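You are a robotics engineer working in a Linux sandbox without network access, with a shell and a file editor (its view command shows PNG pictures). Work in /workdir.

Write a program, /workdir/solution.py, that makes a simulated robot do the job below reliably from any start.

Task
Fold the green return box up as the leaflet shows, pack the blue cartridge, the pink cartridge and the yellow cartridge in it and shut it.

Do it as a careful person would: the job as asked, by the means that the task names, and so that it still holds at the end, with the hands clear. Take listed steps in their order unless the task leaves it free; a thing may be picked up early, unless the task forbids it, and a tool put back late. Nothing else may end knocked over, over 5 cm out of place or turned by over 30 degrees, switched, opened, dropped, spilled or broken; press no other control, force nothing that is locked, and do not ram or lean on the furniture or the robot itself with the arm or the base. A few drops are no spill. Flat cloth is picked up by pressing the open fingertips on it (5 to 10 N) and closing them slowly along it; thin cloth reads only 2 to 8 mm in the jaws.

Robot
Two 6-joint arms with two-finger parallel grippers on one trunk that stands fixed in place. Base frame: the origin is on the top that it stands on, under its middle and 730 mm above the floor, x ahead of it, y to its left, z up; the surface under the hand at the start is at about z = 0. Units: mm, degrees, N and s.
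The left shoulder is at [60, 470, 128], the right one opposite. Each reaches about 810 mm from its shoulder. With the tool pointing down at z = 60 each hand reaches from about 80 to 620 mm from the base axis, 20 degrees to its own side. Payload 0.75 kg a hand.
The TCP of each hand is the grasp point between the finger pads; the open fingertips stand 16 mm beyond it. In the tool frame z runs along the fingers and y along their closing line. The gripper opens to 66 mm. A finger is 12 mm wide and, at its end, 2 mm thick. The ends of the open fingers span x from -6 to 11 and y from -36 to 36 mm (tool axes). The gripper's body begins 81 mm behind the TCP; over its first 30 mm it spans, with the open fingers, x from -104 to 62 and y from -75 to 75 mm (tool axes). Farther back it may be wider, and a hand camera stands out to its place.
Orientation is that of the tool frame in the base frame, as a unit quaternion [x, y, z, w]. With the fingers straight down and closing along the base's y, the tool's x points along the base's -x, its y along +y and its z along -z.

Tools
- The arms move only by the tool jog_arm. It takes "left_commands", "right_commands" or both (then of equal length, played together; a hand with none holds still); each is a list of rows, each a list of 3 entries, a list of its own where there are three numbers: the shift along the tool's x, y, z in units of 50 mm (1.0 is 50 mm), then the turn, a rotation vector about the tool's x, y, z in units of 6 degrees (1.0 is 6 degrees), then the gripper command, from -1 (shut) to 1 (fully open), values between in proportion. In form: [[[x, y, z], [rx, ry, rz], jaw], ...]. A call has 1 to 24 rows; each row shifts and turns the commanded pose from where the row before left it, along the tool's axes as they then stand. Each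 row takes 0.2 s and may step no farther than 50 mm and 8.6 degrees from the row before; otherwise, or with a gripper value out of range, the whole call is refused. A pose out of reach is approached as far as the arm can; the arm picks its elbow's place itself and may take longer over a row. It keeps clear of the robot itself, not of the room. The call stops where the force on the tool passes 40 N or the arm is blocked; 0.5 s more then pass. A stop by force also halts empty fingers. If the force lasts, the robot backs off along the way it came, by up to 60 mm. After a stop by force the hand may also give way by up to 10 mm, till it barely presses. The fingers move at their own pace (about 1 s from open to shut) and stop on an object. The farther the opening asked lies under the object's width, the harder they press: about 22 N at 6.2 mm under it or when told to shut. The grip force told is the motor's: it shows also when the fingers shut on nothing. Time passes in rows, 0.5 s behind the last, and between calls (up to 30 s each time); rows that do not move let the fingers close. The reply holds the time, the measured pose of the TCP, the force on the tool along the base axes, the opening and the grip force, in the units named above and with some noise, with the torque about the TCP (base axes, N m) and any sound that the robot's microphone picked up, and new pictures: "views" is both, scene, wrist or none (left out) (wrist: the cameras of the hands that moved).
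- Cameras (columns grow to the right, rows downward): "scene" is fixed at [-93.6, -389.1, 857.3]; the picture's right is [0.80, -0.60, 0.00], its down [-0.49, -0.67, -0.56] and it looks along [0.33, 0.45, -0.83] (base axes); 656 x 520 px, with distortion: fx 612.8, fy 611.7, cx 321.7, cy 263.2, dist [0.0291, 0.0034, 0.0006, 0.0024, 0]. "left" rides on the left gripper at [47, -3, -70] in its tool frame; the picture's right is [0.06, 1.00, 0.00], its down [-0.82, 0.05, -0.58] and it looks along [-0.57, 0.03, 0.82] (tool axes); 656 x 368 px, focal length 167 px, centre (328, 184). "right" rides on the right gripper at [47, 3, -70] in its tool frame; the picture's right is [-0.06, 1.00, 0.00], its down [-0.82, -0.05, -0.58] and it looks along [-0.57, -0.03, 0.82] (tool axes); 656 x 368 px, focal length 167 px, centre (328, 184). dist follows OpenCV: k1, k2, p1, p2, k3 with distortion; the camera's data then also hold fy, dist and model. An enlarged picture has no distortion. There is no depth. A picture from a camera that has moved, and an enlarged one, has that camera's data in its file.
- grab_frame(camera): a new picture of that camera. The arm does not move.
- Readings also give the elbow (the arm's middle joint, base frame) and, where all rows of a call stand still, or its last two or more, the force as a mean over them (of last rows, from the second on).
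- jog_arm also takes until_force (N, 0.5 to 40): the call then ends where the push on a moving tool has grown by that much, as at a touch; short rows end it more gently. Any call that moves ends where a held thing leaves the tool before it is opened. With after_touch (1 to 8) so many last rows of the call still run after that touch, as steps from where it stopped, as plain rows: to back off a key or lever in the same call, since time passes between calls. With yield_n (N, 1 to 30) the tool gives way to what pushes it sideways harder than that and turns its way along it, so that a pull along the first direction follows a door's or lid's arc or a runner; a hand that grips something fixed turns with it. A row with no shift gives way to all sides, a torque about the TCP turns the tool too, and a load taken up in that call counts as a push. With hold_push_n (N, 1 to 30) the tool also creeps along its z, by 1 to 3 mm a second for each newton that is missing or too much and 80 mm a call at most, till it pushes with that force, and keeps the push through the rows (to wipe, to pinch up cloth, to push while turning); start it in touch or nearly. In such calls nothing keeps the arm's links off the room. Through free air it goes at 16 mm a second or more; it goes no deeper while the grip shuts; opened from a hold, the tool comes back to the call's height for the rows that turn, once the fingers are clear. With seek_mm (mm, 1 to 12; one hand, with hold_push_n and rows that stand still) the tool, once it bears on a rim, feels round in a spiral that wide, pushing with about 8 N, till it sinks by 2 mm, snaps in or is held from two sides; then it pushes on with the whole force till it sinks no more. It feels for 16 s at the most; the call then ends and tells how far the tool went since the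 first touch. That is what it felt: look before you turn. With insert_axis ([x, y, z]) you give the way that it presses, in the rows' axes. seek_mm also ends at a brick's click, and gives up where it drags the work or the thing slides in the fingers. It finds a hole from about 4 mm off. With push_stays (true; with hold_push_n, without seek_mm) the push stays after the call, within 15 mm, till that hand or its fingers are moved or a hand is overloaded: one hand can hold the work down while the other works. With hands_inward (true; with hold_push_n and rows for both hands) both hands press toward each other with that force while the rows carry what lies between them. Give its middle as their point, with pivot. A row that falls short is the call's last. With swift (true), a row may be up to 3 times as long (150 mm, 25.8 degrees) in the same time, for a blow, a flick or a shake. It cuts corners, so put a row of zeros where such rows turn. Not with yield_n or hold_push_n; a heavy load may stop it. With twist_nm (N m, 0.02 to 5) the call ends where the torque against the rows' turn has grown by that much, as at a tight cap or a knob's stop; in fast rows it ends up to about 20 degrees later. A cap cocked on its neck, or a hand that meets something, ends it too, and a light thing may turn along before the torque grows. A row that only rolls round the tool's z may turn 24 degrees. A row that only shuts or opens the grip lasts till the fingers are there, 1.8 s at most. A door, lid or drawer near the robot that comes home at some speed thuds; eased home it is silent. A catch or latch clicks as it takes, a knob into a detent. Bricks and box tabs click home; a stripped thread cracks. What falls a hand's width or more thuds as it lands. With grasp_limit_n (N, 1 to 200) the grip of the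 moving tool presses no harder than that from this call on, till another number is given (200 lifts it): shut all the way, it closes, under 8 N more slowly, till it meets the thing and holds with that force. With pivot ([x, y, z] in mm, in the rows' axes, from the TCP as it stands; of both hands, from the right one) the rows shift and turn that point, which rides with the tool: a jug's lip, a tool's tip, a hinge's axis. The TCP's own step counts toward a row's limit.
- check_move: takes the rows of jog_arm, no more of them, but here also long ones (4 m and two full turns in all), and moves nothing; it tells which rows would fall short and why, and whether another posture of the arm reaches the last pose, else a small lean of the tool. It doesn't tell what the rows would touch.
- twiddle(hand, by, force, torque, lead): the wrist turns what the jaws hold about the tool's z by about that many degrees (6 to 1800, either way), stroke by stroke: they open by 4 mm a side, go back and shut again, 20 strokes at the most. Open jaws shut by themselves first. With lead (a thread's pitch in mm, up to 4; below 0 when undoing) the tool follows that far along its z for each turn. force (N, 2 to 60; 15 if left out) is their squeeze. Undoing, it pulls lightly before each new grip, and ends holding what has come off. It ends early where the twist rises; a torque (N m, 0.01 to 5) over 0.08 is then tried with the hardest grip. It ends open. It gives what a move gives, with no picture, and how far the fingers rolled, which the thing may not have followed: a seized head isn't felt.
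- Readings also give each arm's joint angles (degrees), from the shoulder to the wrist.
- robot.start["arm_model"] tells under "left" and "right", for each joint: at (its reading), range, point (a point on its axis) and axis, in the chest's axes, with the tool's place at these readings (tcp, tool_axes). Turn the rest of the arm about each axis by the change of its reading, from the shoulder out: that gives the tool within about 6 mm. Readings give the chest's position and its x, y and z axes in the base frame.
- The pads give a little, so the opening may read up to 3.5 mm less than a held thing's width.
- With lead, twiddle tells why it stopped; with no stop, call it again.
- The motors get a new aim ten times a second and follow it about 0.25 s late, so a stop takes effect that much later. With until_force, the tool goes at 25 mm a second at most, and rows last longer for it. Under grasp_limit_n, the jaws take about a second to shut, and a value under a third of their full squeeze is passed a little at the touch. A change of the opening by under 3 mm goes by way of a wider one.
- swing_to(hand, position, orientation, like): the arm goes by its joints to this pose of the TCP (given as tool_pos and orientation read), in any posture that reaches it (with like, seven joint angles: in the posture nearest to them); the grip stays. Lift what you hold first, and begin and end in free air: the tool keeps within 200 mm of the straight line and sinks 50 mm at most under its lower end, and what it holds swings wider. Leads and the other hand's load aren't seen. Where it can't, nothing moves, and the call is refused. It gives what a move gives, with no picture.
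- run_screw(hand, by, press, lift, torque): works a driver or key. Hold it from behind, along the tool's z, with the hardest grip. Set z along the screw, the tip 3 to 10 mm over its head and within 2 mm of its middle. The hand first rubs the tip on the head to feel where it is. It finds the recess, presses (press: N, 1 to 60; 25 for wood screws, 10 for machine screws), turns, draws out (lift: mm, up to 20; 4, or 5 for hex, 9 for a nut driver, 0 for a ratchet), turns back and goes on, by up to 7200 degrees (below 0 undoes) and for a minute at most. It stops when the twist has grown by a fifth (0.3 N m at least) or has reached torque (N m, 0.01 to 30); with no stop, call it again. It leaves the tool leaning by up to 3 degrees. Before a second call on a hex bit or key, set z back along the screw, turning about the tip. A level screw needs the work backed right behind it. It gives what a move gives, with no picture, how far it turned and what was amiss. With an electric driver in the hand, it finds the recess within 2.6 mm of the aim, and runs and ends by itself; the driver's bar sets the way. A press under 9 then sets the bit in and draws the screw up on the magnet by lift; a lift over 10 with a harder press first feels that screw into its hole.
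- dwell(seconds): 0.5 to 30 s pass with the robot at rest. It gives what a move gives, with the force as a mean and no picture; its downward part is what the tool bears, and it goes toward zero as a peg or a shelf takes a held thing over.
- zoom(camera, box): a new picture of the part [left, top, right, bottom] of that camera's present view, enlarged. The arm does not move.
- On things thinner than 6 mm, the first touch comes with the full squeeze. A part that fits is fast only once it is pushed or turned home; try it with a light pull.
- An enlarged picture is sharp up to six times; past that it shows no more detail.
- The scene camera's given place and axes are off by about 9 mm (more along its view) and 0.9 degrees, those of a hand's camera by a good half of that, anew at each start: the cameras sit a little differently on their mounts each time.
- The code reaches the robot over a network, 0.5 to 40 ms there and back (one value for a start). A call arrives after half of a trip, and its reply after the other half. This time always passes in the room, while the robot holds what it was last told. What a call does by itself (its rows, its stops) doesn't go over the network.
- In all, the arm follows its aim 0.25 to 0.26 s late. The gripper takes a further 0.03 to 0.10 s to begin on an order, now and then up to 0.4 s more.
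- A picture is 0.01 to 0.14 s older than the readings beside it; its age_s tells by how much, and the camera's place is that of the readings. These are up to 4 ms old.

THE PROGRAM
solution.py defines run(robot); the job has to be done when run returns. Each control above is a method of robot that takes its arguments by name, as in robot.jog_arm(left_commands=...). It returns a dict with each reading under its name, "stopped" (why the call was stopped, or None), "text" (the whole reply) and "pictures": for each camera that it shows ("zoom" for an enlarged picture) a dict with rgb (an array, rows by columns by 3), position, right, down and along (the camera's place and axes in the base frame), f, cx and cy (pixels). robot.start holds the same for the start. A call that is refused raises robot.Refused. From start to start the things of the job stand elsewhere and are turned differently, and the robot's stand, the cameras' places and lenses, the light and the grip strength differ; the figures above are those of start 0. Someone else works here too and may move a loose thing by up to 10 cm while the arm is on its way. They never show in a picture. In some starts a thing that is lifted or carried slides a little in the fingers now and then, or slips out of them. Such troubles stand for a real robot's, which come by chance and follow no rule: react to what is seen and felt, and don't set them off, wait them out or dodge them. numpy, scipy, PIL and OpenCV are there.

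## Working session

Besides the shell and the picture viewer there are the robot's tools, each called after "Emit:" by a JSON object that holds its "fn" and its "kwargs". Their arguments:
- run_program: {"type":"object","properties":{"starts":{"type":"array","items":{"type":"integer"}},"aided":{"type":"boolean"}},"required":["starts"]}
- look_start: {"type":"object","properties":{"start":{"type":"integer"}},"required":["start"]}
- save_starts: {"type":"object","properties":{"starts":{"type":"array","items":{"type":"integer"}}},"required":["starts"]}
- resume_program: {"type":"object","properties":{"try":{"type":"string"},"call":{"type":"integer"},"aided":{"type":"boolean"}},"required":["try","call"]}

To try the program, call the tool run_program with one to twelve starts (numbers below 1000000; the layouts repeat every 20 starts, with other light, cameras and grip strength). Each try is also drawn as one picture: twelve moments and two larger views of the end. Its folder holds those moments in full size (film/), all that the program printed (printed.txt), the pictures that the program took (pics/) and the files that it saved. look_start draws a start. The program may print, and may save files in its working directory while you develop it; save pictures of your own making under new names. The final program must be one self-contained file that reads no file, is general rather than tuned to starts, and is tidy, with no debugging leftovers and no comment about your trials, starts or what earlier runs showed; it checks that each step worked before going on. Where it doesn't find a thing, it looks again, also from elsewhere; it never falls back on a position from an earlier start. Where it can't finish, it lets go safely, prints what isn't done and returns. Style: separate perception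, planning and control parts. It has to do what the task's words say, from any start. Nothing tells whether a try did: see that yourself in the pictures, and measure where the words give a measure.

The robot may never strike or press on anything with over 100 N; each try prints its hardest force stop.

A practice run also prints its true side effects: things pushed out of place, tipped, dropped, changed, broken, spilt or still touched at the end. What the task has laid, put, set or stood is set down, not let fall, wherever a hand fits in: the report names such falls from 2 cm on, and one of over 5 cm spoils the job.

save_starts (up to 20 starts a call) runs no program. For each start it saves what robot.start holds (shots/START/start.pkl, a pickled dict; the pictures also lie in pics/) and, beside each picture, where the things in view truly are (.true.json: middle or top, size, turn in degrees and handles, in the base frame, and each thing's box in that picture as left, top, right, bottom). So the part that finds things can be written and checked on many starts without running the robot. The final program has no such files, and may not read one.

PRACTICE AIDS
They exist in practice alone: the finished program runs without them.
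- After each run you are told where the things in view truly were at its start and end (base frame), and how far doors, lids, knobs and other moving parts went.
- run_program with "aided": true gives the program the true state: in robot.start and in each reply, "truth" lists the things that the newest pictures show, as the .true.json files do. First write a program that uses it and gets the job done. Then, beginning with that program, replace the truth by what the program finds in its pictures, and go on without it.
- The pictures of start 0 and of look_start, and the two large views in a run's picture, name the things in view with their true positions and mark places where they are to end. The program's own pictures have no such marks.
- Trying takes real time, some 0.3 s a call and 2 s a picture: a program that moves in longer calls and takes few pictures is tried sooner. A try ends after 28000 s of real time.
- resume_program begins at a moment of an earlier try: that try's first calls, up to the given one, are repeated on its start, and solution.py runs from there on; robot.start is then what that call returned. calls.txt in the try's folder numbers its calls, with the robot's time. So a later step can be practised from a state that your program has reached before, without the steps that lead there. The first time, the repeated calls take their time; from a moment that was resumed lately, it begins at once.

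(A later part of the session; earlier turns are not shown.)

```bash
cd /workdir && sed -n 1,290p src/6skills.py
```

```text
class Skills:
    """Single things that the hands do, each with a look before it. Poses are given in the box's frame."""

    def __init__(self, robot):
        self.robot = robot
        self.room = Room()
        self.hands = Hands(robot)
        self.eyes = Eyes(robot, self.hands.arms, self.room)
        self.roles = {}
        self.wished = self.stage = None
        self.unsure = {}

    @property
    def box(self):
        return self.room.box

    # ---- getting about

    def go(self, arm, *poses, **how):
        self.hands.move({arm: [self.box.pose @ M for M in poses]}, **how)

    def travel(self, arm, goal, opening=None):
        """Through free air to these joint angles."""
        if goal is None:
            raise Trouble(f'the {arm.hand} arm cannot reach there')
        arm.opening = arm.opening if opening is None else opening
        obstacles = np.r_[self.room.everything(), self.hands.other(arm).spheres()]
        self.hands.swing(arm, plan_route(arm, goal, max(arm.opening, arm.width), obstacles))

    def go_home(self, *arms):
        for arm in arms:
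            if not arm.at_home():
                self.travel(arm, arm.home())

    def make_way(self, arm, poses, opening):
        """Send the other arm home if it idles near these poses (base frame)."""
        other = self.hands.other(arm)
        wanted = np.concatenate([hand_spheres(M, opening) for M in [between(arm.goal, poses[0], 0.5), *poses]])
        if not other.push.any() and gap(wanted, other.spheres()) < 25:
            self.go_home(other)

    def approach(self, stroke, holding=None, ready=False):
        """Bring the hand to the stroke's first pose and look at the box from there; the arm and its flip.
        The other hand is to make the stroke `holding`, or is `ready` for its own, or else makes way."""
        arm = self.roles[stroke.role]
        other = self.hands.other(arm)
        options = {flip: [self.box.pose @ M for M in stroke.poses(flip)] for flip in stroke.flips}
        others = other.spheres() if holding is None else \
            hand_spheres(self.box.pose @ holding.poses(holding.flips[0])[1], holding.opening)
        flip = choose_grip(arm, options, stroke.opening, self.room, others)
        if not ready:
            self.make_way(arm, options[flip], stroke.opening)
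        self.travel(arm, arm.chain.posture(options[flip][0]), stroke.opening)
        before = self.box.pose
        self.look()
        distance, angle = apart(before, self.box.pose)
        if distance > 25 or angle > 8:
            raise Trouble('the box has moved')
        self.go(arm, stroke.poses(flip)[0])
        return arm, flip

    # ---- looking

    def expect(self, name, angle, low, high):
        """Note where a crease should now stand, and between which angles the next look is to search for it."""
        self.room.box = self.box.folded({name: angle})
        self.unsure[name] = (low, high)

    def expect_lid(self, back, lid, flap):
        self.expect('back', back, 0, 95)
        self.expect('lid', lid, -15, 100)
        self.expect('flap', flap, 40, 100)

    def look(self):
        views = self.eyes.look([arm for arm in self.hands.arms if not arm.at_home()], self.unsure)
        self.unsure = {}
        return views

    def look_from(self, arm, target, view):
        """Point the hand's camera at a target (base frame); whether it can be done."""
        M = viewpoint(arm, target, view, self.room.everything())
        if M is not None:
            self.make_way(arm, [M], 66)
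            self.travel(arm, arm.chain.posture(M), 66)
        return M is not None

    def inspect(self, role, point):
        """Look at the box from above this point of it."""
        self.look_from(self.roles[role], apply(self.box.pose, point), (10, 0, 0, 330 if self.unsure else 230))
        return self.look()

    def search(self):
        """Views of the top from the scene's camera and then from all over it."""
        self.go_home(*self.hands.arms)
        yield self.eyes.view()
        for x, y in product((300, 120, 450), (0, -250, 250)):
            arm = min(self.hands.arms, key=lambda arm: abs(arm.chain.shoulder[1] - y))
            if self.look_from(arm, np.array([x, y, 0.0]), (15, 0, 0, 330)):
                yield self.eyes.view(arm)

    def calibrate(self, views, least):
        """Picture the flat blank from many sides, till each arm has `least` good pictures, to learn their errors."""
        self.go_home(*self.hands.arms)
        self.eyes.begin_batch()
        if not self.eyes.shoot():
            self.room.box = find_blank([self.eyes.view()]) or self.box
        counts = []
        for arm in self.hands.arms:
            counts.append(sum(self.look_from(arm, apply(self.box.pose, (0, 20 + view[4], 0)), view) and
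                              self.eyes.shoot(arm) for view in views))
            self.go_home(arm)
        self.eyes.shoot()
        if not self.eyes.end_batch() or min(counts) < least:
            raise Trouble('the pictures of the blank do not agree')

    # ---- placing the box

    def set_stage(self, wished, strokes):
        """Bring the box to where the strokes have room, as near the place wished as may be."""
        askew = wrap(yaw_of(self.box.pose) - yaw_of(wished))
        self.wished = wished
        self.stage = choose_stage(wished @ turn(UP, askew if abs(askew) < 6 else 0), strokes, self.roles, self.room)
        for _ in range(5):
            if not (self.tow if self.box['front'] > 80 else self.drag)(self.stage):
                return
        if np.any(np.greater(apart(self.box.pose, self.stage), (40, 10))):
            raise Trouble('the box does not follow the hands')

    def make_room(self, *strokes):
        """See to it that the box stands where the strokes can be made and that no cartridge is in their way."""
        distance, angle = apart(self.box.pose, self.stage)
        if distance > 45 or angle > 10 or room_at(self.box.pose, strokes, self.roles, self.room) < 8:
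            self.set_stage(self.wished, strokes)
        self.clear_away(np.concatenate([stroke_spheres(self.box.pose, stroke) for stroke in strokes]))

    def clear_way(self, places):
        self.clear_away(np.concatenate([self.box.moved(place).spheres() for place in places]))

    def tow(self, goal):
        """Take the box by its front wall toward the goal; whether that was needed."""
        places = slide_path(self.room, goal)
        if np.all(np.less(apart(self.box.pose, places[-1]), (10, 4))):
            return False
        self.clear_way(places)
        stroke = max((tow_stroke(role, places) for role in self.roles),
                     key=lambda stroke: room_at(self.box.pose, [stroke], self.roles, self.room, 12))
        arm, flip = self.approach(stroke)
        _, grip, *way, above = stroke.poses(flip)
        self.go(arm, grip, step=10, free=True)
        self.hands.settle(arm, 1.5)
        self.hands.grip(arm, 0)
        self.go(arm, *way, step=12, angle=3)
        self.hands.settle(arm, 2)
        self.hands.grip(arm, stroke.opening)
        self.go(arm, above)
        self.room.box = self.box.moved(places[-1])
        self.look()
        return True

    def drag(self, goal):
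        """Fingertips press on the card and take the box toward the goal; whether that was needed and could be done."""
        places, strokes = plan_drag(self.room, self.roles, goal)
        if not places:
            return False
        self.clear_way(places)
        arms = [self.hold(stroke, 11, ready=False) for stroke in strokes]
        ways = {arm: [shift(z=apply(arm.goal, TIP)[2] - CARD) @ places[0] @ M for M in stroke.poses(1)[2:]]
                for arm, stroke in zip(arms, strokes)}
        self.room.box = self.box.moved(places[-1])
        pulls = {arm: arm.push + 5 * unit(apply(way[-1], TIP) - apply(way[-2], TIP)) for arm, way in ways.items()}
        self.hands.move(ways, step=10, angle=3, push=pulls)
        log('drag', places[-1][:2, 3], yaw_of(places[-1]), *[arm.miss for arm in arms], truth_now())  # DEV
        for arm in arms:
            self.hands.move({arm: [shift(z=2) @ arm.actual]}, rows=3, push={arm: np.zeros(3)})
            self.hands.rise(arm, 100)
        self.look()
        return True

    # ---- cartridges

    def find(self, colour):
        self.room.cartridges.pop(colour, None)
        for view in self.search():
            if self.eyes.find_cartridge(colour, [view], 7):
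                return
        raise Trouble(f'the {colour} cartridge is not to be seen')

    def clear_away(self, zone):
        for colour in COLOURS:
            if colour in self.room.cartridges and not self.room.packed(colour) and \
                    gap(self.room.cartridges[colour].spheres(), zone) < 14:
                self.carry(colour, parking_places(self.room, colour, zone))

    def plan_carry(self, colour, places, tilt):
        """An arm, its grip, and its poses over and at the first of the places that it can serve."""
        lying, furniture = self.room.cartridges[colour].pose, self.room.furniture()

        def best(arm, options, opening):
            options = {key: poses for key, poses in options.items() if clearance(arm, poses, opening, furniture)[0] > 8}
            return choose_grip(arm, options, opening, self.room, self.hands.other(arm).spheres()) if options else None

        for pitches, role in product(((0,), (20, -20), (35, -35)), ('front', 'rear')):
            arm = self.roles[role]
            key = best(arm, {key: setting_down(lying, grasping(*key)) for key in product((1, -1), pitches)}, 60)
            for place in places if key else ():
                ends = {way: setting_down(place @ turn(UP, 90 - 90 * way), grasping(*key), tilt * way) for way in (1, -1)}
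                way = np.linalg.norm(place[:3, 3] - arm.chain.shoulder) < 720 and best(arm, ends, 45)
                if way:
                    return arm, grasping(*key), ends[way]
        raise Trouble(f'the {colour} cartridge is out of reach')

    def still_there(self, arm, colour, place, tolerance):
        """Whether the hand's camera sees the cartridge at this place, within so many mm and degrees."""
        if not self.eyes.find_cartridge(colour, [self.eyes.view(arm)], 4):
            del self.room.cartridges[colour]
            return False
        return max(apart(self.room.cartridges[colour].lying_like(place), place)) < tolerance

    def reach_for(self, arm, colour, grip):
        """Bring the open jaws round a cartridge, unless it turns out to lie elsewhere; whether that was done."""
        lying = self.room.cartridges[colour].pose
        self.travel(arm, arm.chain.posture(setting_down(lying, grip)[0]), 60)
        if not self.still_there(arm, colour, lying, 22):
            return False
        cartridge = self.room.cartridges[colour]
        lying = cartridge.lying_like(lying)
        self.hands.move({arm: [lying @ grip @ shift(z=-back) for back in (85, 36)]}, step=12, free=True)
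        self.hands.settle(arm, 1.5)
        if not self.still_there(arm, colour, lying, 8):
            self.hands.rise(arm, 80)
            return False
        self.room.cartridges[colour] = cartridge
        self.hands.move({arm: [lying @ grip]}, step=8)
        return True

    def carry(self, colour, places, tilt=0.0):
        """Pick a cartridge up and set it down at one of the places (base frame)."""
        for _ in range(4):
            if colour not in self.room.cartridges:
                self.find(colour)
            arm, grip, (above, down) = self.plan_carry(colour, places, tilt)
            self.make_way(arm, [*setting_down(self.room.cartridges[colour].pose, grip), above, down], 60)
            if self.reach_for(arm, colour, grip):
                break
        else:
            raise Trouble(f'the {colour} cartridge is not where it was seen')
        cartridge = self.room.cartridges[colour]
        self.hands.grip(arm, 0)
        if abs(arm.width + 2 - cartridge.size[1]) > 6:
            raise Trouble(f'the {colour} cartridge is not in the jaws')
        arm.load = self.room.cartridges.pop(colour)
        self.hands.rise(arm, 45)
        self.travel(arm, arm.chain.posture(above))
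        self.hands.settle(arm, 1.5)
        self.hands.move({arm: [down @ shift(z=-22)]}, step=10, free=True)
        self.hands.settle(arm)
        self.hands.move({arm: [down]}, step=4, push={arm: -3 * UP})
        if arm.width < cartridge.size[1] - 8:
            raise Trouble(f'the {colour} cartridge has slipped out')
        self.hands.grip(arm, cartridge.size[1] + 5)
        arm.load = None
        self.hands.move({arm: [down @ shift(z=-15), above]}, step=10, push={arm: np.zeros(3)})
        placed_at = down @ inverse(grip)
        self.room.cartridges[colour] = cartridge._replace(pose=planar(*placed_at[:2, 3], yaw_of(placed_at)))
        if not self.eyes.find_cartridge(colour, [self.eyes.view(arm)], 7):
            self.find(colour)

    # ---- creases

    def hold(self, stroke, force=20, ready=True):
        """Press the box down, as a rule while the other hand is `ready` to work on it; the arm."""
        arm, flip = self.approach(stroke, ready=ready)
        bearing = stroke.poses(flip)[1]
        self.go(arm, shift(z=16) @ bearing, step=12, free=True)
        self.go(arm, shift(z=5) @ bearing, step=3, free=True)
        self.hands.settle(arm, 1.5)
        if not self.hands.press(arm, force):
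            raise Trouble('the holding hand has missed the box')
        return arm

    def start_crease(self, name):
        for _ in range(4):
            if self.box[name] < 10:
                self.pry(name)
        if self.box[name] < 10:
            raise Trouble(f'the {name} has not come up')

    def pry(self, name):
        """Squeeze a flat panel between its crease and its edge, and so bend it up."""
        stroke = pry_stroke(name)
```

```bash
cd /workdir && sed -n 290,540p src/6skills.py; cat t9.py; cat build
```

```text
        stroke = pry_stroke(name)
        self.make_room(stroke)
        arm, flip = self.approach(stroke)

        def jaws(height, angle):
            return prying(name, flip, pry_spot(name) + UP * height, angle, stroke.opening)

        self.go(arm, jaws(22, -6), step=12, free=True)
        self.go(arm, jaws(arm.ground + 11, -6), step=3, free=True)
        self.hands.settle(arm)
        self.go(arm, jaws(arm.ground - 1 + stroke.opening * sind(6), -6), step=2, rows=3, push={arm: -7 * UP})
        self.hands.press(arm, 8, 6)
        table = arm.tip_heights()[::flip][1]
        self.go(arm, jaws(table + 2.8, 0), rows=4, push={arm: -23 * UP})
        card, angle = arm.tip_heights()[::flip][0], 0.0
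        for _ in range(4):
            slit = arm.tip_heights()[::flip][1] - table - 0.3
            if abs(slit) < 0.25:
                break
            angle -= 0.9 * np.degrees(slit / stroke.opening)
            self.go(arm, jaws(card, angle), rows=2)
        self.expect(name, 0, 0, 30)
        self.hands.grip(arm, PANELS[name].width - 6)
        width = arm.width
        spot = apply(inverse(self.box.pose) @ arm.goal, (2.5, -flip * width / 2, 16))
        self.go(arm, *(prying(name, flip, spot, a, width) for a in np.linspace(angle, 40, 14)))
        caught = arm.squeeze > 2
        log('pry', name, flip, 'table', table, 'card', card, 'angle', angle, 'width', width, arm.width, arm.squeeze)  # DEV
        self.hands.wait(3)
        self.hands.grip(arm, min(66, stroke.opening + 4))
        self.hands.move({arm: [shift(z=3) @ arm.goal]}, rows=2, push={arm: np.zeros(3)})
        self.go(arm, prying(name, flip, spot + 70 * UP, 10, width))
        arm.ground = (arm.ground + min(table, card - 2.5)) / 2
        self.expect(name, 18 if caught else 0, 0, 30)
        self.look()

    def fold(self, name, aim):
        """Push a panel over to this angle and keep it there till the crease has set."""
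        first = min(self.box[name], 90) if self.box[name] > 30 else 17
        stroke, holding = fold_stroke(name, first), fold_holder(name)
        self.make_room(stroke, holding)
        arm, flip = self.approach(stroke, holding)
        holder = self.hold(holding)

        def finger(angle, out=0, up=0):
            return folding(name, flip, first, angle, out, up)

        self.go(arm, finger(first, 13, 10), free=True)
        self.go(arm, finger(first, 13), step=4, free=True)
        self.hands.settle(arm)
        trim = arm.trim
        self.expect(name, 0.56 * aim + 4, 0, 120)
        self.go(arm, finger(first, 4), *map(finger, np.linspace(first, aim, int((aim - first) / 6) + 2)))
        self.hands.settle(arm)
        log('fold', name, aim, arm.miss, truth_now())  # DEV
        self.hands.wait(8)
        arm.trim = trim
        self.go(arm, *map(finger, np.linspace(aim, aim / 2, 8)[1:]), finger(aim / 2, 8), finger(aim / 2, 8, 60))
        for ear in carried_by(name)[1:]:
            self.expect(ear, -28, *EAR_BENT_BACK)
        self.look()
        self.hands.rise(holder, 100)

    def turn_ear(self, name, aim):
        """Pinch an ear, roll it in to this angle and keep it there till the crease has set."""
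        side = PANELS[name].parent
        stroke, holding = ear_stroke(name, min(self.box[side], 88), self.box[name]), ear_holder(name)
        self.make_room(stroke, holding)
        if self.box[name] < 0:
            self.expect(name, self.box[name], *EAR_BENT_BACK)
        arm, flip = self.approach(stroke, holding)
        holder = self.hold(holding)

        def pinch(angle, height=44):
            return ear_pinch(name, flip, min(self.box[side], 88), angle, height)

        first = self.box[name]
        self.go(arm, pinch(first, 75), pinch(first), step=10, free=True)
        self.hands.settle(arm)
        self.hands.grip(arm, 0, limit=8)
        angle = first
        if arm.width > 1:
            angle = 92
            self.expect(name, first, -45, 110)
            self.go(arm, *map(pinch, np.linspace(first, aim, 24)[1:]), angle=8)
            log('ear', name, aim, arm.width, arm.miss, truth_now())  # DEV
            if arm.width > 1:
                self.expect(name, 0.4 * aim + 28, 66, 110)
            self.hands.wait(6)
            self.go(arm, *map(pinch, np.linspace(aim, angle, 9)[1:]), angle=8)
        else:
            log('ear missed', name, first, truth_now())  # DEV
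            self.expect(name, -28, -48, 110)
        self.hands.grip(arm, 22)
        self.go(arm, pinch(angle, 115))
        self.look()
        self.hands.rise(holder, 100)

    def brake(self, arm, flip):
        """Scoop the inner wall up, pinch it over its crease, and bend the wall's top."""
        inner = self.box['inner']
        entry, into = brake_entry(inner), forward(45)[0]
        self.go(arm, scooping(flip, entry + (0, -25, 8), 45, 40), free=True)
        self.go(arm, scooping(flip, entry - 18 * Y, 45, 40), step=4, free=True)
        self.hands.settle(arm)
        self.go(arm, scooping(flip, entry, 45, 40), *(scooping(flip, front_edge(wall, inner + 12) - 12 * into, 45, 40)
                                                      for wall in np.linspace(0, 24, 5)), step=6)
        self.go(arm, scooping(flip, on_front(27, WALL + 0.3, 1.5), 45, 40), step=6)
        arm.opening = 0
        self.go(arm, scooping(flip, on_front(27, WALL + 0.3, 1.5), 45, 3), rows=5)
        self.hands.grip(arm, 0)
        self.expect('front', 14, 0, 40)
        self.expect('top', 56, 0, 80)
        self.expect('inner', 15, 15, 15)
        self.go(arm, *(braking(flip, *stop) for stop in steps([(27, 45), (18, 60), (12, 80), (8, 100), (8, 112)], 4)))
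        log('brake', arm.width, arm.miss, truth_now())  # DEV
        self.hands.wait(8)
        self.go(arm, *(braking(flip, *stop) for stop in steps([(8, 112), (15, 90)], 4)))
        self.hands.grip(arm, 24)
        self.go(arm, shift(z=80) @ braking(flip, 15, 90))
        self.look()

    def cup(self, arm, flip, pin):
        """Raise the front wall, turn the inner wall over the ears and squeeze the two together."""
        arm.opening = 44
        self.go(arm, *CUP.poses(flip)[:2], free=True)
        self.go(arm, scooping(flip, (0, -160, 14), 56, 44), step=4, free=True)
        self.hands.settle(arm)
        for name, angle, low, high in (('front', 86, 0, 100), ('top', 76, 20, 100), ('inner', 103, 0, 120)):
            self.expect(name, angle, low, high)
        for point, tilt, arm.opening in (((0, -135, 14), 56, 44), ((0, -112, 17), 56, 44), (on_front(40, 50, 1.5), 56, 44),
                                         (on_front(60, 48, 1.5), 46, 48), (on_front(75, 46, 1.5), 36, 52),
                                         (on_front(92, 44, 1.5), 22, 55)):
            self.go(arm, scooping(flip, point, tilt, arm.opening), step=4, angle=3)
        log('raised', arm.miss, truth_now())  # DEV
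        M, arm.opening = cupping(flip, 105, 35, 42)
        self.go(arm, M, step=4, rows=3)
        self.hands.rise(pin, 40)
        self.hands.move({pin: [shift(*self.box.pose[:3, :3] @ (0, 70, 60)) @ pin.goal]})
        for angle, height in ((120, 30), (135, 26), (150, 22), (160, 19)):
            M, arm.opening = cupping(flip, angle, height)
            self.go(arm, M, step=4, rows=3)
        log('cupped', arm.width, arm.miss, truth_now())  # DEV
        self.go(arm, scooping(flip, (0, -63, 8), 0, 28), step=3)
        trim = arm.trim
        self.hands.settle(arm)
        arm.opening = 0
        self.go(arm, scooping(flip, (0, -63, 10), 0, 14), rows=4)
        self.hands.grip(arm, 0)
        arm.trim, thickness = trim, arm.width
        log('squeezed', arm.width, arm.miss, truth_now())  # DEV
        self.hands.grip(arm, 60)
        self.hands.rise(arm, 110)
        if thickness > 13:
            raise Trouble('the inner wall has not gone down')
        self.unsure = {}

    def lock(self, x):
        """Press on the front wall's top, so that the tabs snap into the floor."""
        arm, flip = self.approach(LOCK)
        self.go(arm, shift(x, 0, 11) @ LOCK.poses(flip)[1], step=8, free=True)
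        self.hands.settle(arm)
        for force in (12, 20, 28):
            self.hands.press(arm, force)
        log('lock', arm.tip_heights(), self.hands.clicks, truth_now())  # DEV
        self.hands.rise(arm, 110)

    def lift_lid(self):
        """Lift the lid by its flap, so that it stays clear of the top."""
        stroke = lift_stroke(self.box['flap'])
        self.make_room(stroke, RIM_PIN)
        arm, flip = self.approach(stroke, RIM_PIN)
        holder, flap = self.hold(RIM_PIN, 15), self.box['flap']
        self.go(arm, flap_pinch(flip, flap, 0), step=8, free=True)
        self.hands.settle(arm)
        self.hands.grip(arm, 0, limit=12)
        self.expect('back', 20, 0, 45)
        self.go(arm, *(flap_pinch(flip, flap, back) for back in np.linspace(0, 52, 5)[1:]), step=6)
        log('lifted', arm.width, arm.miss, truth_now())  # DEV
        self.hands.wait(4)
        self.go(arm, *(flap_pinch(flip, flap, back) for back in np.linspace(52, 31, 4)[1:]))
        self.hands.grip(arm, 26)
        self.go(arm, flap_pinch(flip, flap, 31, 90))
        self.expect('lid', -2, -15, 15)
        self.expect('flap', flap - 3, flap - 20, flap + 20)
        self.look()
        self.hands.rise(holder, 120)

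    def push_lid(self, lid):
        """From behind, push the back wall upright and the lid to this angle; the arm, its flip, and the holder."""
        now = self.box['back'], self.box['lid']
        self.make_room(push_stroke(*now), RIM_PIN)
        arm, flip = self.approach(push_stroke(*now), RIM_PIN)
        holder = self.hold(RIM_PIN, 15)
        self.go(arm, lid_pushing(flip, *now, 34, -4), step=8)
        stops = [stop for stop in ((25, 2), (40, 8), (60, 15), (90, 18)) if sum(now) + 5 < sum(stop) < 90 + lid]
        self.expect_lid(45, 5, self.box['flap'])
        self.go(arm, *(lid_pushing(flip, *stop) for stop in [now, *steps([now, *stops, (90, lid)], 5)]), step=8)
        log('pushed', arm.miss, truth_now())  # DEV
        return arm, flip, holder

    def tuck(self, arm, flip, guide):
        """Lower the lid while the guiding fingertip leads the flap in behind the front wall."""
        way = np.sign((inverse(self.box.pose) @ guide.goal)[1, 1])
        self.hands.move({guide: [shift(z=2) @ guide.goal]}, rows=2, push={guide: np.zeros(3)})
        self.hands.move({guide: [guide.goal @ shift(z=-60)]})
        self.go(arm, lid_pushing(flip, 90, 56), step=4, push={arm: -4 * UP})
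        log('lowered', arm.miss, forces(), truth_now())  # DEV
        self.room.box, self.unsure = self.box.folded({'back': 90}), {}
        self.expect('lid', 56, 40, 70)
        self.expect('flap', self.box['flap'], self.box['flap'] - 12, self.box['flap'] + 12)
        self.look()
        lid, flap = self.box['lid'], self.box['flap']
        self.expect_lid(88, 92, 86)
        self.go(guide, tucking(way, lid, flap, 25, 16), tucking(way, lid, flap, 8, 16))
        self.go(guide, *(tucking(way, lid, angle, 0, below) for angle, below in
                         np.linspace((flap, 16), (tucked_flap(lid), 10), 5)), step=6)
        log('swept', guide.miss, arm.miss, forces(), truth_now())  # DEV
        for lids in np.linspace(56, 77, 7)[1:].reshape(3, 2):
            self.hands.move({guide: [self.box.pose @ tucking(way, lid, tucked_flap(lid)) for lid in lids],
                             arm: [self.box.pose @ lid_pushing(flip, 90, lid) for lid in lids]}, step=6)
            log('tuck', lids, guide.miss, arm.miss, forces(), truth_now())  # DEV
            if arm.miss[2] < -9: snap(self)  # DEV
        self.hands.move({guide: [shift(*self.box.pose[:3, :3] @ way) @ guide.goal for way in ((0, -25, 8), (0, -60, 30))]})
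        self.go(arm, *(lid_pushing(flip, 90, lid) for lid in np.linspace(77, 90, 8)), step=8)
        self.hands.press(arm, 8, 8)
        log('shut', arm.tip_heights(), truth_now())  # DEV
        self.hands.wait(8)
        self.hands.rise(arm, 190)

    # ---- after a mishap

    def let_go(self):
        """Set down what is held, open the jaws and draw back."""
        for arm in self.hands.arms:
            if arm.at_home():
                continue
            with suppress(Trouble):
                if arm.load and arm.width > 8:
                    self.hands.move({arm: [shift(z=min(0, 12 - apply(arm.actual, TIP)[2])) @ arm.actual]}, step=5)
            opening, arm.load = arm.width + 10 if arm.load else 14 + 2.5 * arm.width, None
            with suppress(Trouble):
                self.hands.grip(arm, min(66, opening))
                self.hands.move({arm: [shift(z=3) @ arm.actual]}, rows=2, push={arm: np.zeros(3)})
                self.hands.move({arm: [shift(z=10) @ arm.goal @ shift(z=-back) for back in (10, 60)]}, step=10)
        for arm in self.hands.arms * 2:
            with suppress(Trouble):
                self.go_home(arm)


import pickle,glob
exec(''.join(l for f in sorted(glob.glob('src/[1-7]*.py')) for l in open(f) if '# DEV' not in l))
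np.set_printoptions(precision=0,suppress=True,linewidth=200)
P=np.array(list(product(range(80,380,40),range(-200,330,50),[10])),float)
for s in range(20):
    st=pickle.load(open(f'shots/{s}/start.pkl','rb'));eye=np.array(st['pictures']['scene']['position']);o=[]
    for h in HANDS:
        a=Arm(st,h);sd=np.sign(a.chain.shoulder[1]);r=[]
        for x,y,z in((265,410,230),(250,520,200),(190,600,230),(330,470,150),(230,330,150)):
            q=a.chain.posture(tool((x,y*sd,z),-UP,Y))
            if q is None: r.append(-1);continue
            M,pts,_=a.chain.links(q);S=np.r_[a.chain.spheres(q,66),spheres(np.linspace(pts[1],pts[2],7),40)]
            d=(P-eye)/np.linalg.norm(P-eye,axis=1)[:,None];r.append(int(100*(np.linalg.norm(np.cross(d[:,None],S[:,:3]-eye),axis=2)<S[:,3]+8).any(1).mean()))
        o.append(r)
    print(s,eye,a.chain.shoulder,o)
#!/bin/bash
# ./build final | ./build "CHEAT=True;RESUME=('064',3);UPTO=5"
cd /workdir
if [ "$1" = final ]; then cat src/[1-7]*.py | grep -v '# DEV' > solution.py; else (cat src/[1-7]*.py devtail.py; echo "$1") > solution.py; fi
python -c "import ast;ast.parse(open('solution.py').read())"; python -m pyflakes solution.py 2>/dev/null | head
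```

```bash
cd /workdir && python t9.py; cat t8.py; cat sv.py | head -40; ls runs/071_start2/ | tail -30
```

```text
0 [ -94. -389.  857.] [  60. -470.  128.] [[0, 0, 0, 0, 0], [0, 0, 0, 0, 2]]
1 [  17. -469.  823.] [  60. -470.  128.] [[0, 0, 0, 0, 0], [0, 0, 0, 0, 5]]
2 [-312.  792. 1525.] [  60. -470.  128.] [[7, 5, 11, 6, 14], [0, 0, 0, 0, 0]]
3 [-135. -570. 1102.] [  60. -470.  128.] [[0, 0, 0, 0, 0], [0, 0, 0, 0, 4]]
4 [-156. -297.  750.] [  60. -470.  128.] [[0, 0, 0, 0, 0], [0, 0, 0, 0, 0]]
5 [-116. -146. 1336.] [  60. -470.  128.] [[0, 0, 0, 0, 0], [0, 0, 0, 0, 0]]
6 [ -1. 201. 981.] [  60. -470.  128.] [[0, 0, 0, 0, 4], [0, 0, 0, 0, 0]]
7 [-504. -636.  845.] [  60. -470.  128.] [[0, 0, 0, 0, 0], [0, 1, 6, 0, 0]]
8 [ 230. -635.  586.] [  60. -470.  128.] [[0, 0, 0, 0, 0], [89, 44, 0, 46, 90]]
9 [-660. -530.  858.] [  60. -470.  128.] [[0, 0, 0, 0, 0], [0, 0, 0, 0, 0]]
10 [-165. -353.  845.] [  60. -470.  128.] [[0, 0, 0, 0, 0], [0, 0, 0, 0, 1]]
11 [-230. -444.  678.] [  60. -470.  128.] [[0, 0, 0, 0, 0], [0, 0, 3, 0, 0]]
12 [-176. -571.  639.] [  60. -470.  128.] [[0, 0, 0, 0, 0], [3, 27, 47, 1, 1]]
13 [ -73. -444.  767.] [  60. -470.  128.] [[0, 0, 0, 0, 0], [0, 0, 0, 0, 3]]
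14 [-269.  790. 1028.] [  60. -470.  128.] [[23, 30, 40, 20, 21], [0, 0, 0, 0, 0]]
15 [-402. -367.  682.] [  60. -470.  128.] [[0, 0, 0, 0, 0], [0, 0, 0, 0, 0]]
16 [-536. -472.  982.] [  60. -470.  128.] [[0, 0, 0, 0, 0], [0, 0, 0, 0, 0]]
17 [-460.  891.  847.] [  60. -470.  128.] [[22, 31, 37, 15, 14], [0, 0, 0, 0, 0]]
18 [ -52. -458.  745.] [  60. -470.  128.] [[0, 0, 0, 0, 0], [0, 0, 0, 0, 3]]
19 [-156. -402.  814.] [  60. -470.  128.] [[0, 0, 0, 0, 0], [0, 0, 0, 0, 1]]
import sys;sys.argv=['x'];exec(open('sv.py').read().split("if __name__")[0])
d=load('runs/066_start8/look0091.pk');V=d['V'];p=d['prior']
print([support(p,[v]) for v in V],[(v.kind==k).mean() for v in V for k in(1,0,-1)])
b,f=fit_box(p,V,{});print(b.pose[:2,3]-p.pose[:2,3],f,[support(b,[v]) for v in V])
im=np.hstack([cv2.resize(np.uint8(127+127*v.kind),(600,400)) for v in V]);cv2.imwrite('v/a.png',im)
# python sv.py out.png mode files... : show views of look files with the estimate (e), truth (t) or prior (p) drawn
import pickle,sys,glob
for f in sorted(glob.glob('src/[1-3]*.py')): exec(''.join(l for l in open(f) if '# DEV' not in l))
def unplain(o): return globals()[o[0]](*o[1:]) if o else None
def load(f):
    d=pickle.load(open(f,'rb'));d['V']=[View({**p,'rgb':cv2.imdecode(p['png'],1)[...,::-1]},c,p.get('screens',())) for p,c in d['views']]
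    for k in('prior','est','truth'):
        if k in d and not isinstance(d[k],dict): d[k]=unplain(d[k])
    return d
if __name__=='__main__':
    rows=[]
    for f in sys.argv[3:]:
        d=load(f);r=[];b=d.get({'e':'est','t':'truth','p':'prior'}.get(sys.argv[2]))
        for v in d['V']:
            im=np.ascontiguousarray(np.clip(v.rgb*1.4,0,255).astype(np.uint8)[...,::-1])
            if b:
                e=expected_edges(b,v);o=edge_offsets(v,e,3)
                for p,k in zip(e.pixels,o): cv2.circle(im,tuple(np.round(p).astype(int).tolist()),1,(0,255,255) if np.isfinite(k) else(0,0,255),-1)
            s=min(500/im.shape[1],300/im.shape[0]);im=cv2.resize(im,None,fx=s,fy=s,interpolation=cv2.INTER_AREA);r.append(cv2.copyMakeBorder(im,0,300-im.shape[0],0,500-im.shape[1],0))
        r=np.hstack(r+[np.zeros((300,500,3),np.uint8)]*(3-len(r)));cv2.putText(r,f[5:],(3,12),0,0.45,(0,255,255));rows.append(r)
    cv2.imwrite(sys.argv[1],np.vstack(rows))
shot0009.pk
shot0012.pk
shot0014.pk
shot0016.pk
shot0020.pk
shot0022.pk
shot0025.pk
shot0029.pk
shot0031.pk
shot0135.pk
shot0137.pk
shot0139.pk
shot0142.pk
shot0145.pk
shot0147.pk
shot0149.pk
shot0152.pk
shot0157.pk
shot0160.pk
shot0163.pk
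shot0165.pk
shot0168.pk
shot0171.pk
shot0173.pk
shot0176.pk
shot0181.pk
shot0184.pk
shot0187.pk
solution.py
texts.txt
```

```bash
cd /workdir && cat devtail.py; grep -a -E "pushed|lowered|swept|tuck|shut|TROUBLE" runs/071_start3/log.txt | cut -c1-330 | tail -30
```

```text
# ================= DEV
import pickle,time,traceback,os
np.set_printoptions(precision=1,suppress=True,linewidth=250)
_log=open('log.txt','w');_txt=open('texts.txt','w');G=dict(n=0,truth={},t0=time.time(),clock=0,k=0,last={})
def log(*a):
    print(f"#{G['n']}",*[f'{x:.1f}' if isinstance(x,(float,np.floating)) else x for x in a],file=_log);_log.flush()
def where(): return '<'.join(f'{f.name}:{f.lineno}' for f in traceback.extract_tb(__import__('sys').exc_info()[2])[::-1][:5])
TN={'front':'front wall','top':'wall top','inner':'inner wall','back':'back wall','flap':'lid flap','right wing':'right lid wing','left wing':'left lid wing'}
AB={n:''.join(w[0] for w in TN.get(n,n).split()).upper() for n in NAMES}
class Counted:
    def __init__(s,robot): s._r=robot;s.start=robot.start;s.Refused=robot.Refused;s.note(robot.start)
    def note(s,r):
        G['f']=[r[h+'_contact_force'] for h in HANDS] if 'left_contact_force' in r else G.get('f');G['last']={t['name']:t for t in r.get('truth',[])};G['truth'].update({k:{**t,'n':G['n']} for k,t in G['last'].items()});G['clock']=r.get('clock',G['clock'])
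    def __getattr__(s,k):
        f=getattr(s._r,k)
        def g(**kw):
            r=f(**kw);G['n']+=1;s.note(r)
            _txt.write(f"--{G['n']} {k} "+' / '.join(l for l in r.get('text','').split('\n') if not l.startswith(('left_','right_','chest','clock','truth','left joints','right joints')))[:500]+'\n');_txt.flush()
            o=[l[:150] for l in r.get('text','').split('\n') if 'heard' in l or 'short' in l]
            if o or r.get('stopped'): log('  !',r.get('stopped'),o)
            return r
        return g
def true_box():
    T=G['truth'];b=T.get('green return box')
    if b: return Box(planar(*b['centre'][:2],b['yaw']),{n:T['green return box '+TN.get(n,n)]['now'] for n in NAMES if 'green return box '+TN.get(n,n) in T})
def truth_now():
    b=true_box()
    return '' if b is None else f"T[{b.pose[0,3]:.0f} {b.pose[1,3]:.0f} {yaw_of(b.pose):.0f}] "+' '.join(f'{AB[n]}{b[n]:.0f}' for n in NAMES if abs(b[n])>2 and abs(b[n]-90)>1.5)
def forces(): return 'F'+str(np.round(G['f']).astype(int).tolist()).replace(',','')
def snap(j):
    j.eyes.picture(around=j.box.outline());[j.eyes.picture(a) for a in j.hands.arms];log('  snap')
def plain(o):
    if isinstance(o,Box): return ('Box',o.pose,o.angles)
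    if isinstance(o,Cartridge): return ('Cartridge',o.pose,o.size)
    if isinstance(o,dict): return {k:plain(v) for k,v in o.items()}
    return o
def unplain(o):
    if isinstance(o,tuple) and isinstance(o[0],str): return globals()[o[0]](*o[1:])
    if isinstance(o,dict): return {k:unplain(v) for k,v in o.items()}
    return o
_vinit=View.__init__
def _vi(s,picture,camera,screens=()): _vinit(s,picture,camera,screens);s.picture=picture;s.screens=screens
View.__init__=_vi
def packv(v): return ({**{k:x for k,x in v.picture.items() if k!='rgb'},'png':cv2.imencode('.jpg',np.ascontiguousarray(v.picture['rgb'][...,::-1]),[cv2.IMWRITE_JPEG_QUALITY,97,cv2.IMWRITE_JPEG_SAMPLING_FACTOR,cv2.IMWRITE_JPEG_SAMPLING_FACTOR_444])[1],"screens":v.screens},v.camera)
def note_look(e,views,ranges,box,fits):
    t=true_box();pickle.dump(dict(views=[packv(v) for v in views],ranges=ranges,prior=plain(e.room.box),est=plain(box),truth=plain(t)),open(f"look{G['n']:04d}.pk",'wb'))
    f,m=support(box,views);o=f"  look{len(views)} {f:.0f}/{m:.0f}{'' if fits else ' NOFIT'}"
    if t:
        d=inverse(t.pose)@box.pose;o+=f' d[{d[0,3]:.1f} {d[1,3]:.1f} {yaw_of(d):.1f}] '+' '.join(f'{AB[n]}{box[n]:.0f}/{t[n]:.0f}' for n in NAMES if n in ranges or abs(box[n]-t[n])>6)
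        if CHEAT:
            if apart(t.pose,box.pose)[0]>3 or apart(t.pose,box.pose)[1]>1.5: box.pose=t.pose;o+=' CHEAT'
            box.angles.update({n:t[n] for n in NAMES if abs(box[n]-t[n])>4})
    else: o+=f' [{box.pose[0,3]:.0f} {box.pose[1,3]:.0f} {yaw_of(box.pose):.1f}] '+' '.join(f'{AB[n]}{box[n]:.0f}' for n in ranges)
    log(o)
def note_cartridge(e,colour,views,error,c):
    t=G['truth'].get(colour+' cartridge');pickle.dump(dict(views=[packv(v) for v in views],colour=colour,truth=t),open(f"cart{G['n']:04d}{colour}.pk",'wb'))
    if c is None: log('  cart',colour,'none')
    else: log('  cart',colour,error,c.pose[:2,3].round(),c.size[2],*(['d',c.pose[:2,3]-t['centre'][:2],wrap(yaw_of(c.pose)-t['yaw'],180)] if t else []))
def note_shot(e,arm,picture,edges):
    G.setdefault('shots',[]).append((arm.hand[0] if arm else 's')+(str(len(edges.panels)) if edges else '-'))
    pickle.dump(dict(views=[packv(e.view_of(picture,arm))],prior=plain(e.room.box),truth=plain(true_box())),open(f"shot{G['n']:04d}.pk",'wb'))
def note_calibration(e,misfits,sound):
    t=true_box();log('calib',sound,' '.join(G.pop('shots')),np.array(misfits),*e.errors.values(),*([e.room.box.pose[:2,3]-t.pose[:2,3],wrap(yaw_of(e.room.box.pose)-yaw_of(t.pose))] if t else []))
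def state(j):
    return dict(start={k:v for k,v in j.robot.start.items()},G=G,arms=[plain({k:v for k,v in a.__dict__.items() if k!='chain'}) for a in j.hands.arms],clicks=j.hands.clicks,room=plain(j.room.__dict__),errors=j.eyes.errors,
        roles={k:a.hand for k,a in j.roles.items()},job=plain({k:v for k,v in j.__dict__.items() if k not in('robot','room','hands','eyes','roles')}))
def run(robot):
    rb=Counted(robot);first=0
    if RESUME:
        S=pickle.load(open(glob_one(f'/workdir/runs/{RESUME[0]}*/ck{RESUME[1]}.pk'),'rb'));G.update(S['G'],t0=time.time());rb.start=S['start'];first=RESUME[1]+1
    j=Job(rb)
    if RESUME:
        for a,d in zip(j.hands.arms,S['arms']): a.__dict__.update(unplain(d))
        j.hands.clicks=S['clicks'];j.room.__dict__.update(unplain(S['room']));j.eyes.errors=S['errors'];j.roles={k:j.hands.arms[HANDS.index(h)] for k,h in S['roles'].items()};j.__dict__.update({k:v if k=='unsure' else unplain(v) for k,v in S['job'].items()})
    for i,(name,step) in list(enumerate(j.steps()))[first:UPTO+1]:
        try: j.attempt(step,**TRIES)
        except Trouble as e: log('STOPPED',name,e);print('Stopped',name,e);return
        except Exception: log(traceback.format_exc());raise
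        pickle.dump(state(j),open(f'ck{i}.pk','wb'));log(f"CK{i} {name} clock {G['clock']:.0f} real {time.time()-G['t0']:.0f}",truth_now())
    print('done')
def glob_one(p):
    import glob;return sorted(glob.glob(p))[0]
CHEAT=False;RESUME=None;UPTO=99;TRIES={}
#835 pushed [-0.5 -0.7 -1.5] T[205 -31 2] WT94 IW86 BW17 L18 LF62 RLW93 LLW92
#950 pushed [-1.   1.2 -3.6] T[205 -30 2] WT94 IW85 L47 LF62 RLW93 LLW92
#953 lowered [-0.3 -0.5 -1.5] F[[-2 5 1] [2 4 -3]] T[205 -31 2] WT94 IW86 L51 LF62 RLW93 LLW92
#959 swept [-0.6  6.2  8. ] [-0.1 -0.2 -1.2] F[[-1 7 6] [-3 -10 -2]] T[205 -31 2] WT94 IW86 L52 RLW93 LLW92
#960 tuck [59.5 63. ] [-1.6  3.8  4. ] [-0.8  0.  -6.5] F[[-2 9 6] [1 1 -3]] T[206 -36 2] WT94 IW86 L54 LF99 RLW93 LLW92
#961 tuck [66.5 70. ] [-2.8  5.4  5.4] [ -2.6   2.6 -14.7] F[[-2 11 11] [2 -1 -5]] T[208 -43 2] WT94 IW86 L54 LF105 RLW93 LLW92
#965 tuck [73.5 77. ] [-3.5  6.   7.7] [ -3.3   4.  -22.2] F[[-3 14 15] [3 1 0]] T[209 -46 2] WT94 IW86 L55 LF106 RLW93 LLW92
#972 shut [65.8 65.7] T[207 -47 0] WT94 IW86 BW88 L87 LF36 RLW93 LLW92
#982 TROUBLE the box does not show as expected look:836<look:1527<inspect:1542<shut:2135<attempt:2013
#1008 pushed [ -4.7   7.  -40. ] T[210 -59 1] WT94 IW85 BW66 L56 LF55 RLW92 LLW92
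#1011 lowered [-3.2  0.3 -4.7] F[[-1 7 5] [4 4 -3]] T[210 -102 1] WT94 IW85 BW65 L57 LF55 RLW92 RBE98 LBE98
#1015 TROUBLE the box does not show as expected look:836<look:1527<tuck:1953<shut:2132<attempt:2013
#1028 TROUBLE the box does not show as expected look:836<look:1527<inspect:1542<attempt:2012
#1036 TROUBLE the box does not show as expected look:836<look:1527<inspect:1542<attempt:2012
#1040 STOPPED shut the lid the box does not show as expected
```

```bash
cd /workdir && for s in 4 5 7 9 11 12 14 2; do echo == $s; grep -a -A30 -E "CK8" runs/071_start$s/log.txt | grep -a -E "pushed|lowered|swept|tuck|shut |TROUBLE|look" | sed 's/WT9. IW8. //; s/R[LB][WE][0-9]* L[LB][WE][0-9]*//' | cut -c1-150 | head -12; done
```

```text
== 4
#898   look2 600/199 d[4.3 4.0 1.0] 
#903   look3 769/291 d[4.3 3.9 1.1] IW91/85
#913 pushed [ 1.2 -0.7  2.2] T[201 -67 -6] L52 LF67 RLW95  LBE92
#916 lowered [1.8 0.1 2.1] F[[-1 6 2] [3 4 -3]] T[200 -70 -6] L55 LF67 RLW95  LBE92
#919   look3 311/329 d[5.1 2.9 0.8] IW91/85 L55/55 LF69/67
#921 swept [1.2 5.4 7.7] [1.9 0.7 2. ] F[[-2 6 5] [-4 -9 -1]] T[200 -71 -6] L54 LF98 RLW95  LBE92
#922 tuck [59.5 63. ] [-0.1  1.4  4.9] [ 0.8  0.9 -6.4] F[[-1 10 8] [3 3 -6]] T[200 -81 -7] L54 LF110 RLW95  LBE92
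#923 tuck [66.5 70. ] [0.8 2.5 5.6] [ 0.6  4.  -9.1] F[[-1 6 7] [4 4 -6]] T[200 -86 -7] L59 LF119 RLW95  LBE92
#927 tuck [73.5 77. ] [0.6 0.2 2.6] [ 0.8  0.6 -2.2] F[[-1 7 4] [2 3 -4]] T[200 -85 -7] BW87 L76 LF123 RLW95  LBE92
#931 shut [57.8 57.8] T[199 -83 -7] L94 LF86 
#939   look2 468/297 d[5.0 3.6 1.2] IW91/85 BW88/88 L89/95 LF86/85
#940 CK9 shut the lid clock 1400 real 2048 T[199 -83 -7] BW88 L95 LF85 
== 5
#879   look2 648/265 d[2.6 0.4 0.1] WT63/94
#884   look3 781/419 d[3.0 1.0 0.1] WT61/94
#892 pushed [ 1.8 -0.7  1.8] T[207 -60 -3] L52 LF67 RLW94 
#895 lowered [2.2 0.3 2.2] F[[-2 7 2] [3 5 -2]] T[207 -62 -3] L56 LF67 RLW94 
#898   look3 310/367 d[3.3 0.4 -0.1] WT61/94 L56/56 LF67/67
#900 swept [0.4 4.3 5.8] [2.2 0.4 2.5] F[[-2 7 3] [-3 -9 -2]] T[207 -63 -3] L56 LF105 RLW94 
#901 tuck [59.5 63. ] [-0.1  3.2  5.5] [ 1.8  1.5 -5. ] F[[-2 10 7] [3 3 -7]] T[208 -70 -4] L56 LF111 RLW94 
#902 tuck [66.5 70. ] [0.4 3.9 5.6] [ 1.5  2.5 -5.3] F[[-2 7 6] [2 3 -6]] T[208 -72 -4] L64 LF118 RLW94 
#903 tuck [73.5 77. ] [0.9 2.2 2.8] [ 1.4  0.3 -0.2] F[[-1 9 3] [3 4 -3]] T[208 -72 -4] BW87 L79 LF119 RLW94 
#907 shut [58.3 58.2] T[207 -71 -4] L94 LF86 
#915   look2 422/243 d[3.2 0.6 0.5] WT60/94 BW87/88 L86/95 LF86/85
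#916 CK9 shut the lid clock 1406 real 2025 T[207 -71 -4] BW88 L95 LF85 
== 7
#861   look2 573/217 d[1.3 -2.0 0.2] WT86/94
#866   look3 714/324 d[1.3 -1.8 0.2] WT86/94
#879 pushed [ 2.9 -1.1  2.8] T[209 -27 3] L51 LF67 RLW92  LBE92
#882 lowered [ 3.2 -0.9  3.8] F[[0 5 1] [3 4 -3]] T[209 -30 3] L55 LF67 RLW92  LBE92
#885   look3 336/292 d[1.7 -1.8 -0.0] WT86/94 L54/55 LF69/67
#887 swept [1.  3.4 5.8] [ 4.4 -0.3  4.5] F[[-1 6 4] [-2 -8 -2]] T[209 -31 3] L55 LF106 RLW92  LBE92
#888 tuck [59.5 63. ] [0.3 3.1 4.5] [ 3.6  0.4 -1.8] F[[-2 9 7] [2 2 -4]] T[210 -39 3] L57 LF112 RLW92  LBE92
#889 tuck [66.5 70. ] [0.8 3.5 5.2] [ 2.7  2.  -3. ] F[[-2 6 6] [1 1 -4]] T[211 -41 2] L63 LF120 RLW92  LBE92
#890 tuck [73.5 77. ] [0.9 1.5 4.1] [ 3.2 -0.5  2.2] F[[-1 7 3] [4 3 -5]] T[211 -41 2] BW87 L80 LF121 RLW92 
#894 shut [57.3 57.2] T[211 -41 2] L94 LF86 LLW92
#902   look2 465/357 d[2.2 -0.6 0.3] WT86/94 BW88/88 L91/95 LF73/85
#903 CK9 shut the lid clock 1377 real 2020 T[211 -41 2] BW88 L95 LF85 LLW92
== 9
#865   look2 612/229 d[2.7 -1.0 -0.4] IW92/85
#870   look3 806/338 d[2.7 -0.9 -0.4] IW92/85
#880 pushed [-1.3 -1.   0.7] T[209 -60 -5] L52 LF66  LBE92
#883 lowered [-0.7 -0.7  1.8] F[[-2 6 1] [2 2 -2]] T[209 -62 -5] L56 LF66  LBE92
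#887   look3 360/472 d[2.3 -0.6 -0.7] IW92/85 L55/56 LF70/66
#889 swept [0.3 4.8 6.3] [-0.7  0.   1. ] F[[0 8 5] [-2 -8 -3]] T[209 -64 -6] L55 LF104  LBE92
#890 tuck [59.5 63. ] [-0.   4.2  5.6] [-1.6  0.1 -5.8] F[[-2 9 6] [4 3 -4]] T[209 -69 -6] L56 LF108  LBE92
#891 tuck [66.5 70. ] [0.1 4.6 6.4] [-2.1  1.8 -7. ] F[[-1 7 6] [2 2 -5]] T[209 -73 -6] L62 LF116  LBE92
#892 tuck [73.5 77. ] [0.3 2.2 3.8] [-2.3 -0.6 -0.2] F[[-1 8 3] [3 4 -2]] T[209 -72 -6] BW87 L80 LF117 
#896 shut [59.9 59.7] T[209 -71 -6] L94 LF86 
#905   look2 572/444 d[3.2 0.2 -0.3] IW93/85 BW88/88 L91/95 LF74/85
#906 CK9 shut the lid clock 1388 real 2022 T[209 -72 -6] BW88 L95 LF85 
== 11
#822   look2 563/245 d[-3.8 3.9 0.5] WT66/93
#827   look3 679/350 d[-2.9 5.3 0.8] WT65/93
#835 pushed [ 0.4  0.6 -2.9] T[231 -74 1] L48 LF63  LBE92
#838 lowered [ 0.3 -0.3 -0. ] F[[-2 7 2] [3 3 -2]] T[231 -74 1] L53 LF63  LBE92
#841   look3 308/377 d[-3.3 3.2 0.4] WT65/93 L52/53 LF65/63
#843 swept [-1.6  4.7  5.8] [ 0.3 -0.1  0.2] F[[-1 8 4] [-4 -8 -2]] T[232 -74 1] L53 LF101  LBE92
#844 tuck [59.5 63. ] [-3.4  2.9  3.1] [-1.8 -0.9 -4.7] F[[-2 9 5] [3 2 -2]] T[233 -78 2] L56 LF105  LBE92
#845 tuck [66.5 70. ] [-4.2  4.9  4.4] [ -2.4   0.3 -12.5] F[[-4 12 9] [3 1 0]] T[234 -83 2] L56 LF108  LBE92
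#849 tuck [73.5 77. ] [-2.7  2.7  1.8] [-1.6 -0.6 -1.4] F[[-2 8 1] [4 3 -2]] T[233 -78 2] L75 LF110  LBE92
#854 shut [56.9 56.9] T[233 -78 2] L94 LF86 RLW93  LBE93
#863   look2 436/297 d[-3.6 3.5 -0.0] WT65/93 BW88/88 L90/94 LF90/85
#864 CK9 shut the lid clock 1356 real 1995 T[233 -78 2] BW88 L94 LF85 RLW93 
== 12
#865   look2 641/194 d[1.0 0.1 -0.3] WT74/94
#870   look3 708/331 d[1.4 0.6 -0.1] WT72/94
#883 pushed [ 1.1  0.  -0.7] T[208 -24 4] L49 LF66  LBE92
#886 lowered [ 1.2 -0.2  0.9] F[[-2 6 1] [2 4 -4]] T[208 -26 4] L53 LF66  LBE92
#889   look3 316/287 d[1.8 -0.1 -0.5] WT72/94 L53/54 LF69/66
#891 swept [-0.8  4.8  5.2] [1.2 0.2 1.1] F[[-1 7 4] [-2 -9 -2]] T[208 -26 4] L53 LF102  LBE92
#892 tuck [59.5 63. ] [-1.2  2.9  3.2] [ 1.2  0.3 -4.3] F[[-2 9 6] [2 3 -3]] T[209 -32 4] L56 LF108  LBE92
#893 tuck [66.5 70. ] [-1.4  4.6  4.9] [ 0.4  2.8 -9.5] F[[-2 6 7] [2 0 -6]] T[210 -37 4] L59 LF114  LBE92
#897 tuck [73.5 77. ] [-0.2  2.   1. ] [ 0.9 -1.3  1.1] F[[-2 8 2] [4 3 -2]] T[210 -32 4] BW87 L79 LF112  LBE92
#901 shut [57.5 57.5] T[209 -32 4] L94 LF86 
#909   look2 424/299 d[2.0 0.6 -0.5] WT72/94 BW88/88 L90/94 LF86/86
#910 CK9 shut the lid clock 1384 real 2053 T[209 -32 4] BW88 L94 LF86 
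== 14
#918   look2 549/176 d[1.8 -2.1 -0.1] WT75/93 LF73/65
#923   look3 630/309 d[1.6 -2.1 -0.1] WT72/93 LF74/65
#934 pushed [-2.1 -1.9 -0.2] T[212 -31 3] L50 LF65 RLW92  LBE92
#937 lowered [-1.6 -2.   1.2] F[[-1 6 1] [4 3 -2]] T[212 -33 3] L54 LF65 RLW92  LBE92
#940   look3 285/378 d[1.9 -3.0 -0.2] WT72/93 L56/54 LF63/65
#942 swept [-0.7  4.9  7. ] [-1.6 -1.4  1. ] F[[-2 8 5] [-2 -8 -2]] T[212 -34 3] L53 LF95 RLW92  LBE92
#943 tuck [59.5 63. ] [-1.9  3.9  6.8] [-3.6 -1.2 -5.3] F[[-2 10 6] [4 4 0]] T[214 -43 3] L55 LF105 RLW92  LBE92
#944 tuck [66.5 70. ] [-2.7  6.2  8.5] [ -4.9   1.9 -13.2] F[[-1 10 11] [4 2 -8]] T[216 -49 2] L55 LF111 RLW92  LBE92
#948 tuck [73.5 77. ] [-1.6  2.4  2.6] [-4.6 -1.5 -1.7] F[[-2 6 2] [4 3 -4]] T[216 -48 2] BW86 L77 LF119  LBE92
#952 shut [58.4 58.3] T[215 -47 2] BW88 L95 LF85 LLW95
#960   look2 408/366 d[1.6 -1.4 0.1] WT72/93 BW89/88 L84/95 LF58/85
#961 CK9 shut the lid clock 1514 real 2207 T[215 -47 2] BW88 L95 LF85 LLW95
== 2
#869   look2 506/230 d[-6.7 -1.4 -0.1] WT78/92
#874   look3 654/339 d[-7.7 -1.5 -0.2] WT78/92
#884 pushed [-0.9  1.   1.6] T[232 -32 5] L53 LF64 RLW94  LBE92
#887 lowered [-0.3  1.3  2.8] F[[-2 6 1] [3 4 -2]] T[232 -34 5] L57 LF64 RLW94  LBE92
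#891   look3 275/450 NOFIT d[-7.6 -3.4 0.1] WT78/92 L59/57 LF65/64
#891 TROUBLE the box does not show as expected look:836<look:1527<tuck:1953<shut:2132<attempt:2013
#904   look2 290/328 d[-6.8 -0.8 1.0] WT78/92 BW91/48 L83/31 LF78/64
#909   look2 349/425 d[-5.9 -4.5 0.3] WT78/92 BW93/48 L83/31 LF78/64
#910 CK9 shut the lid clock 1438 real 2116 T[236 -72 4] BW48 L31 LF64 RLW94  LBE92
```

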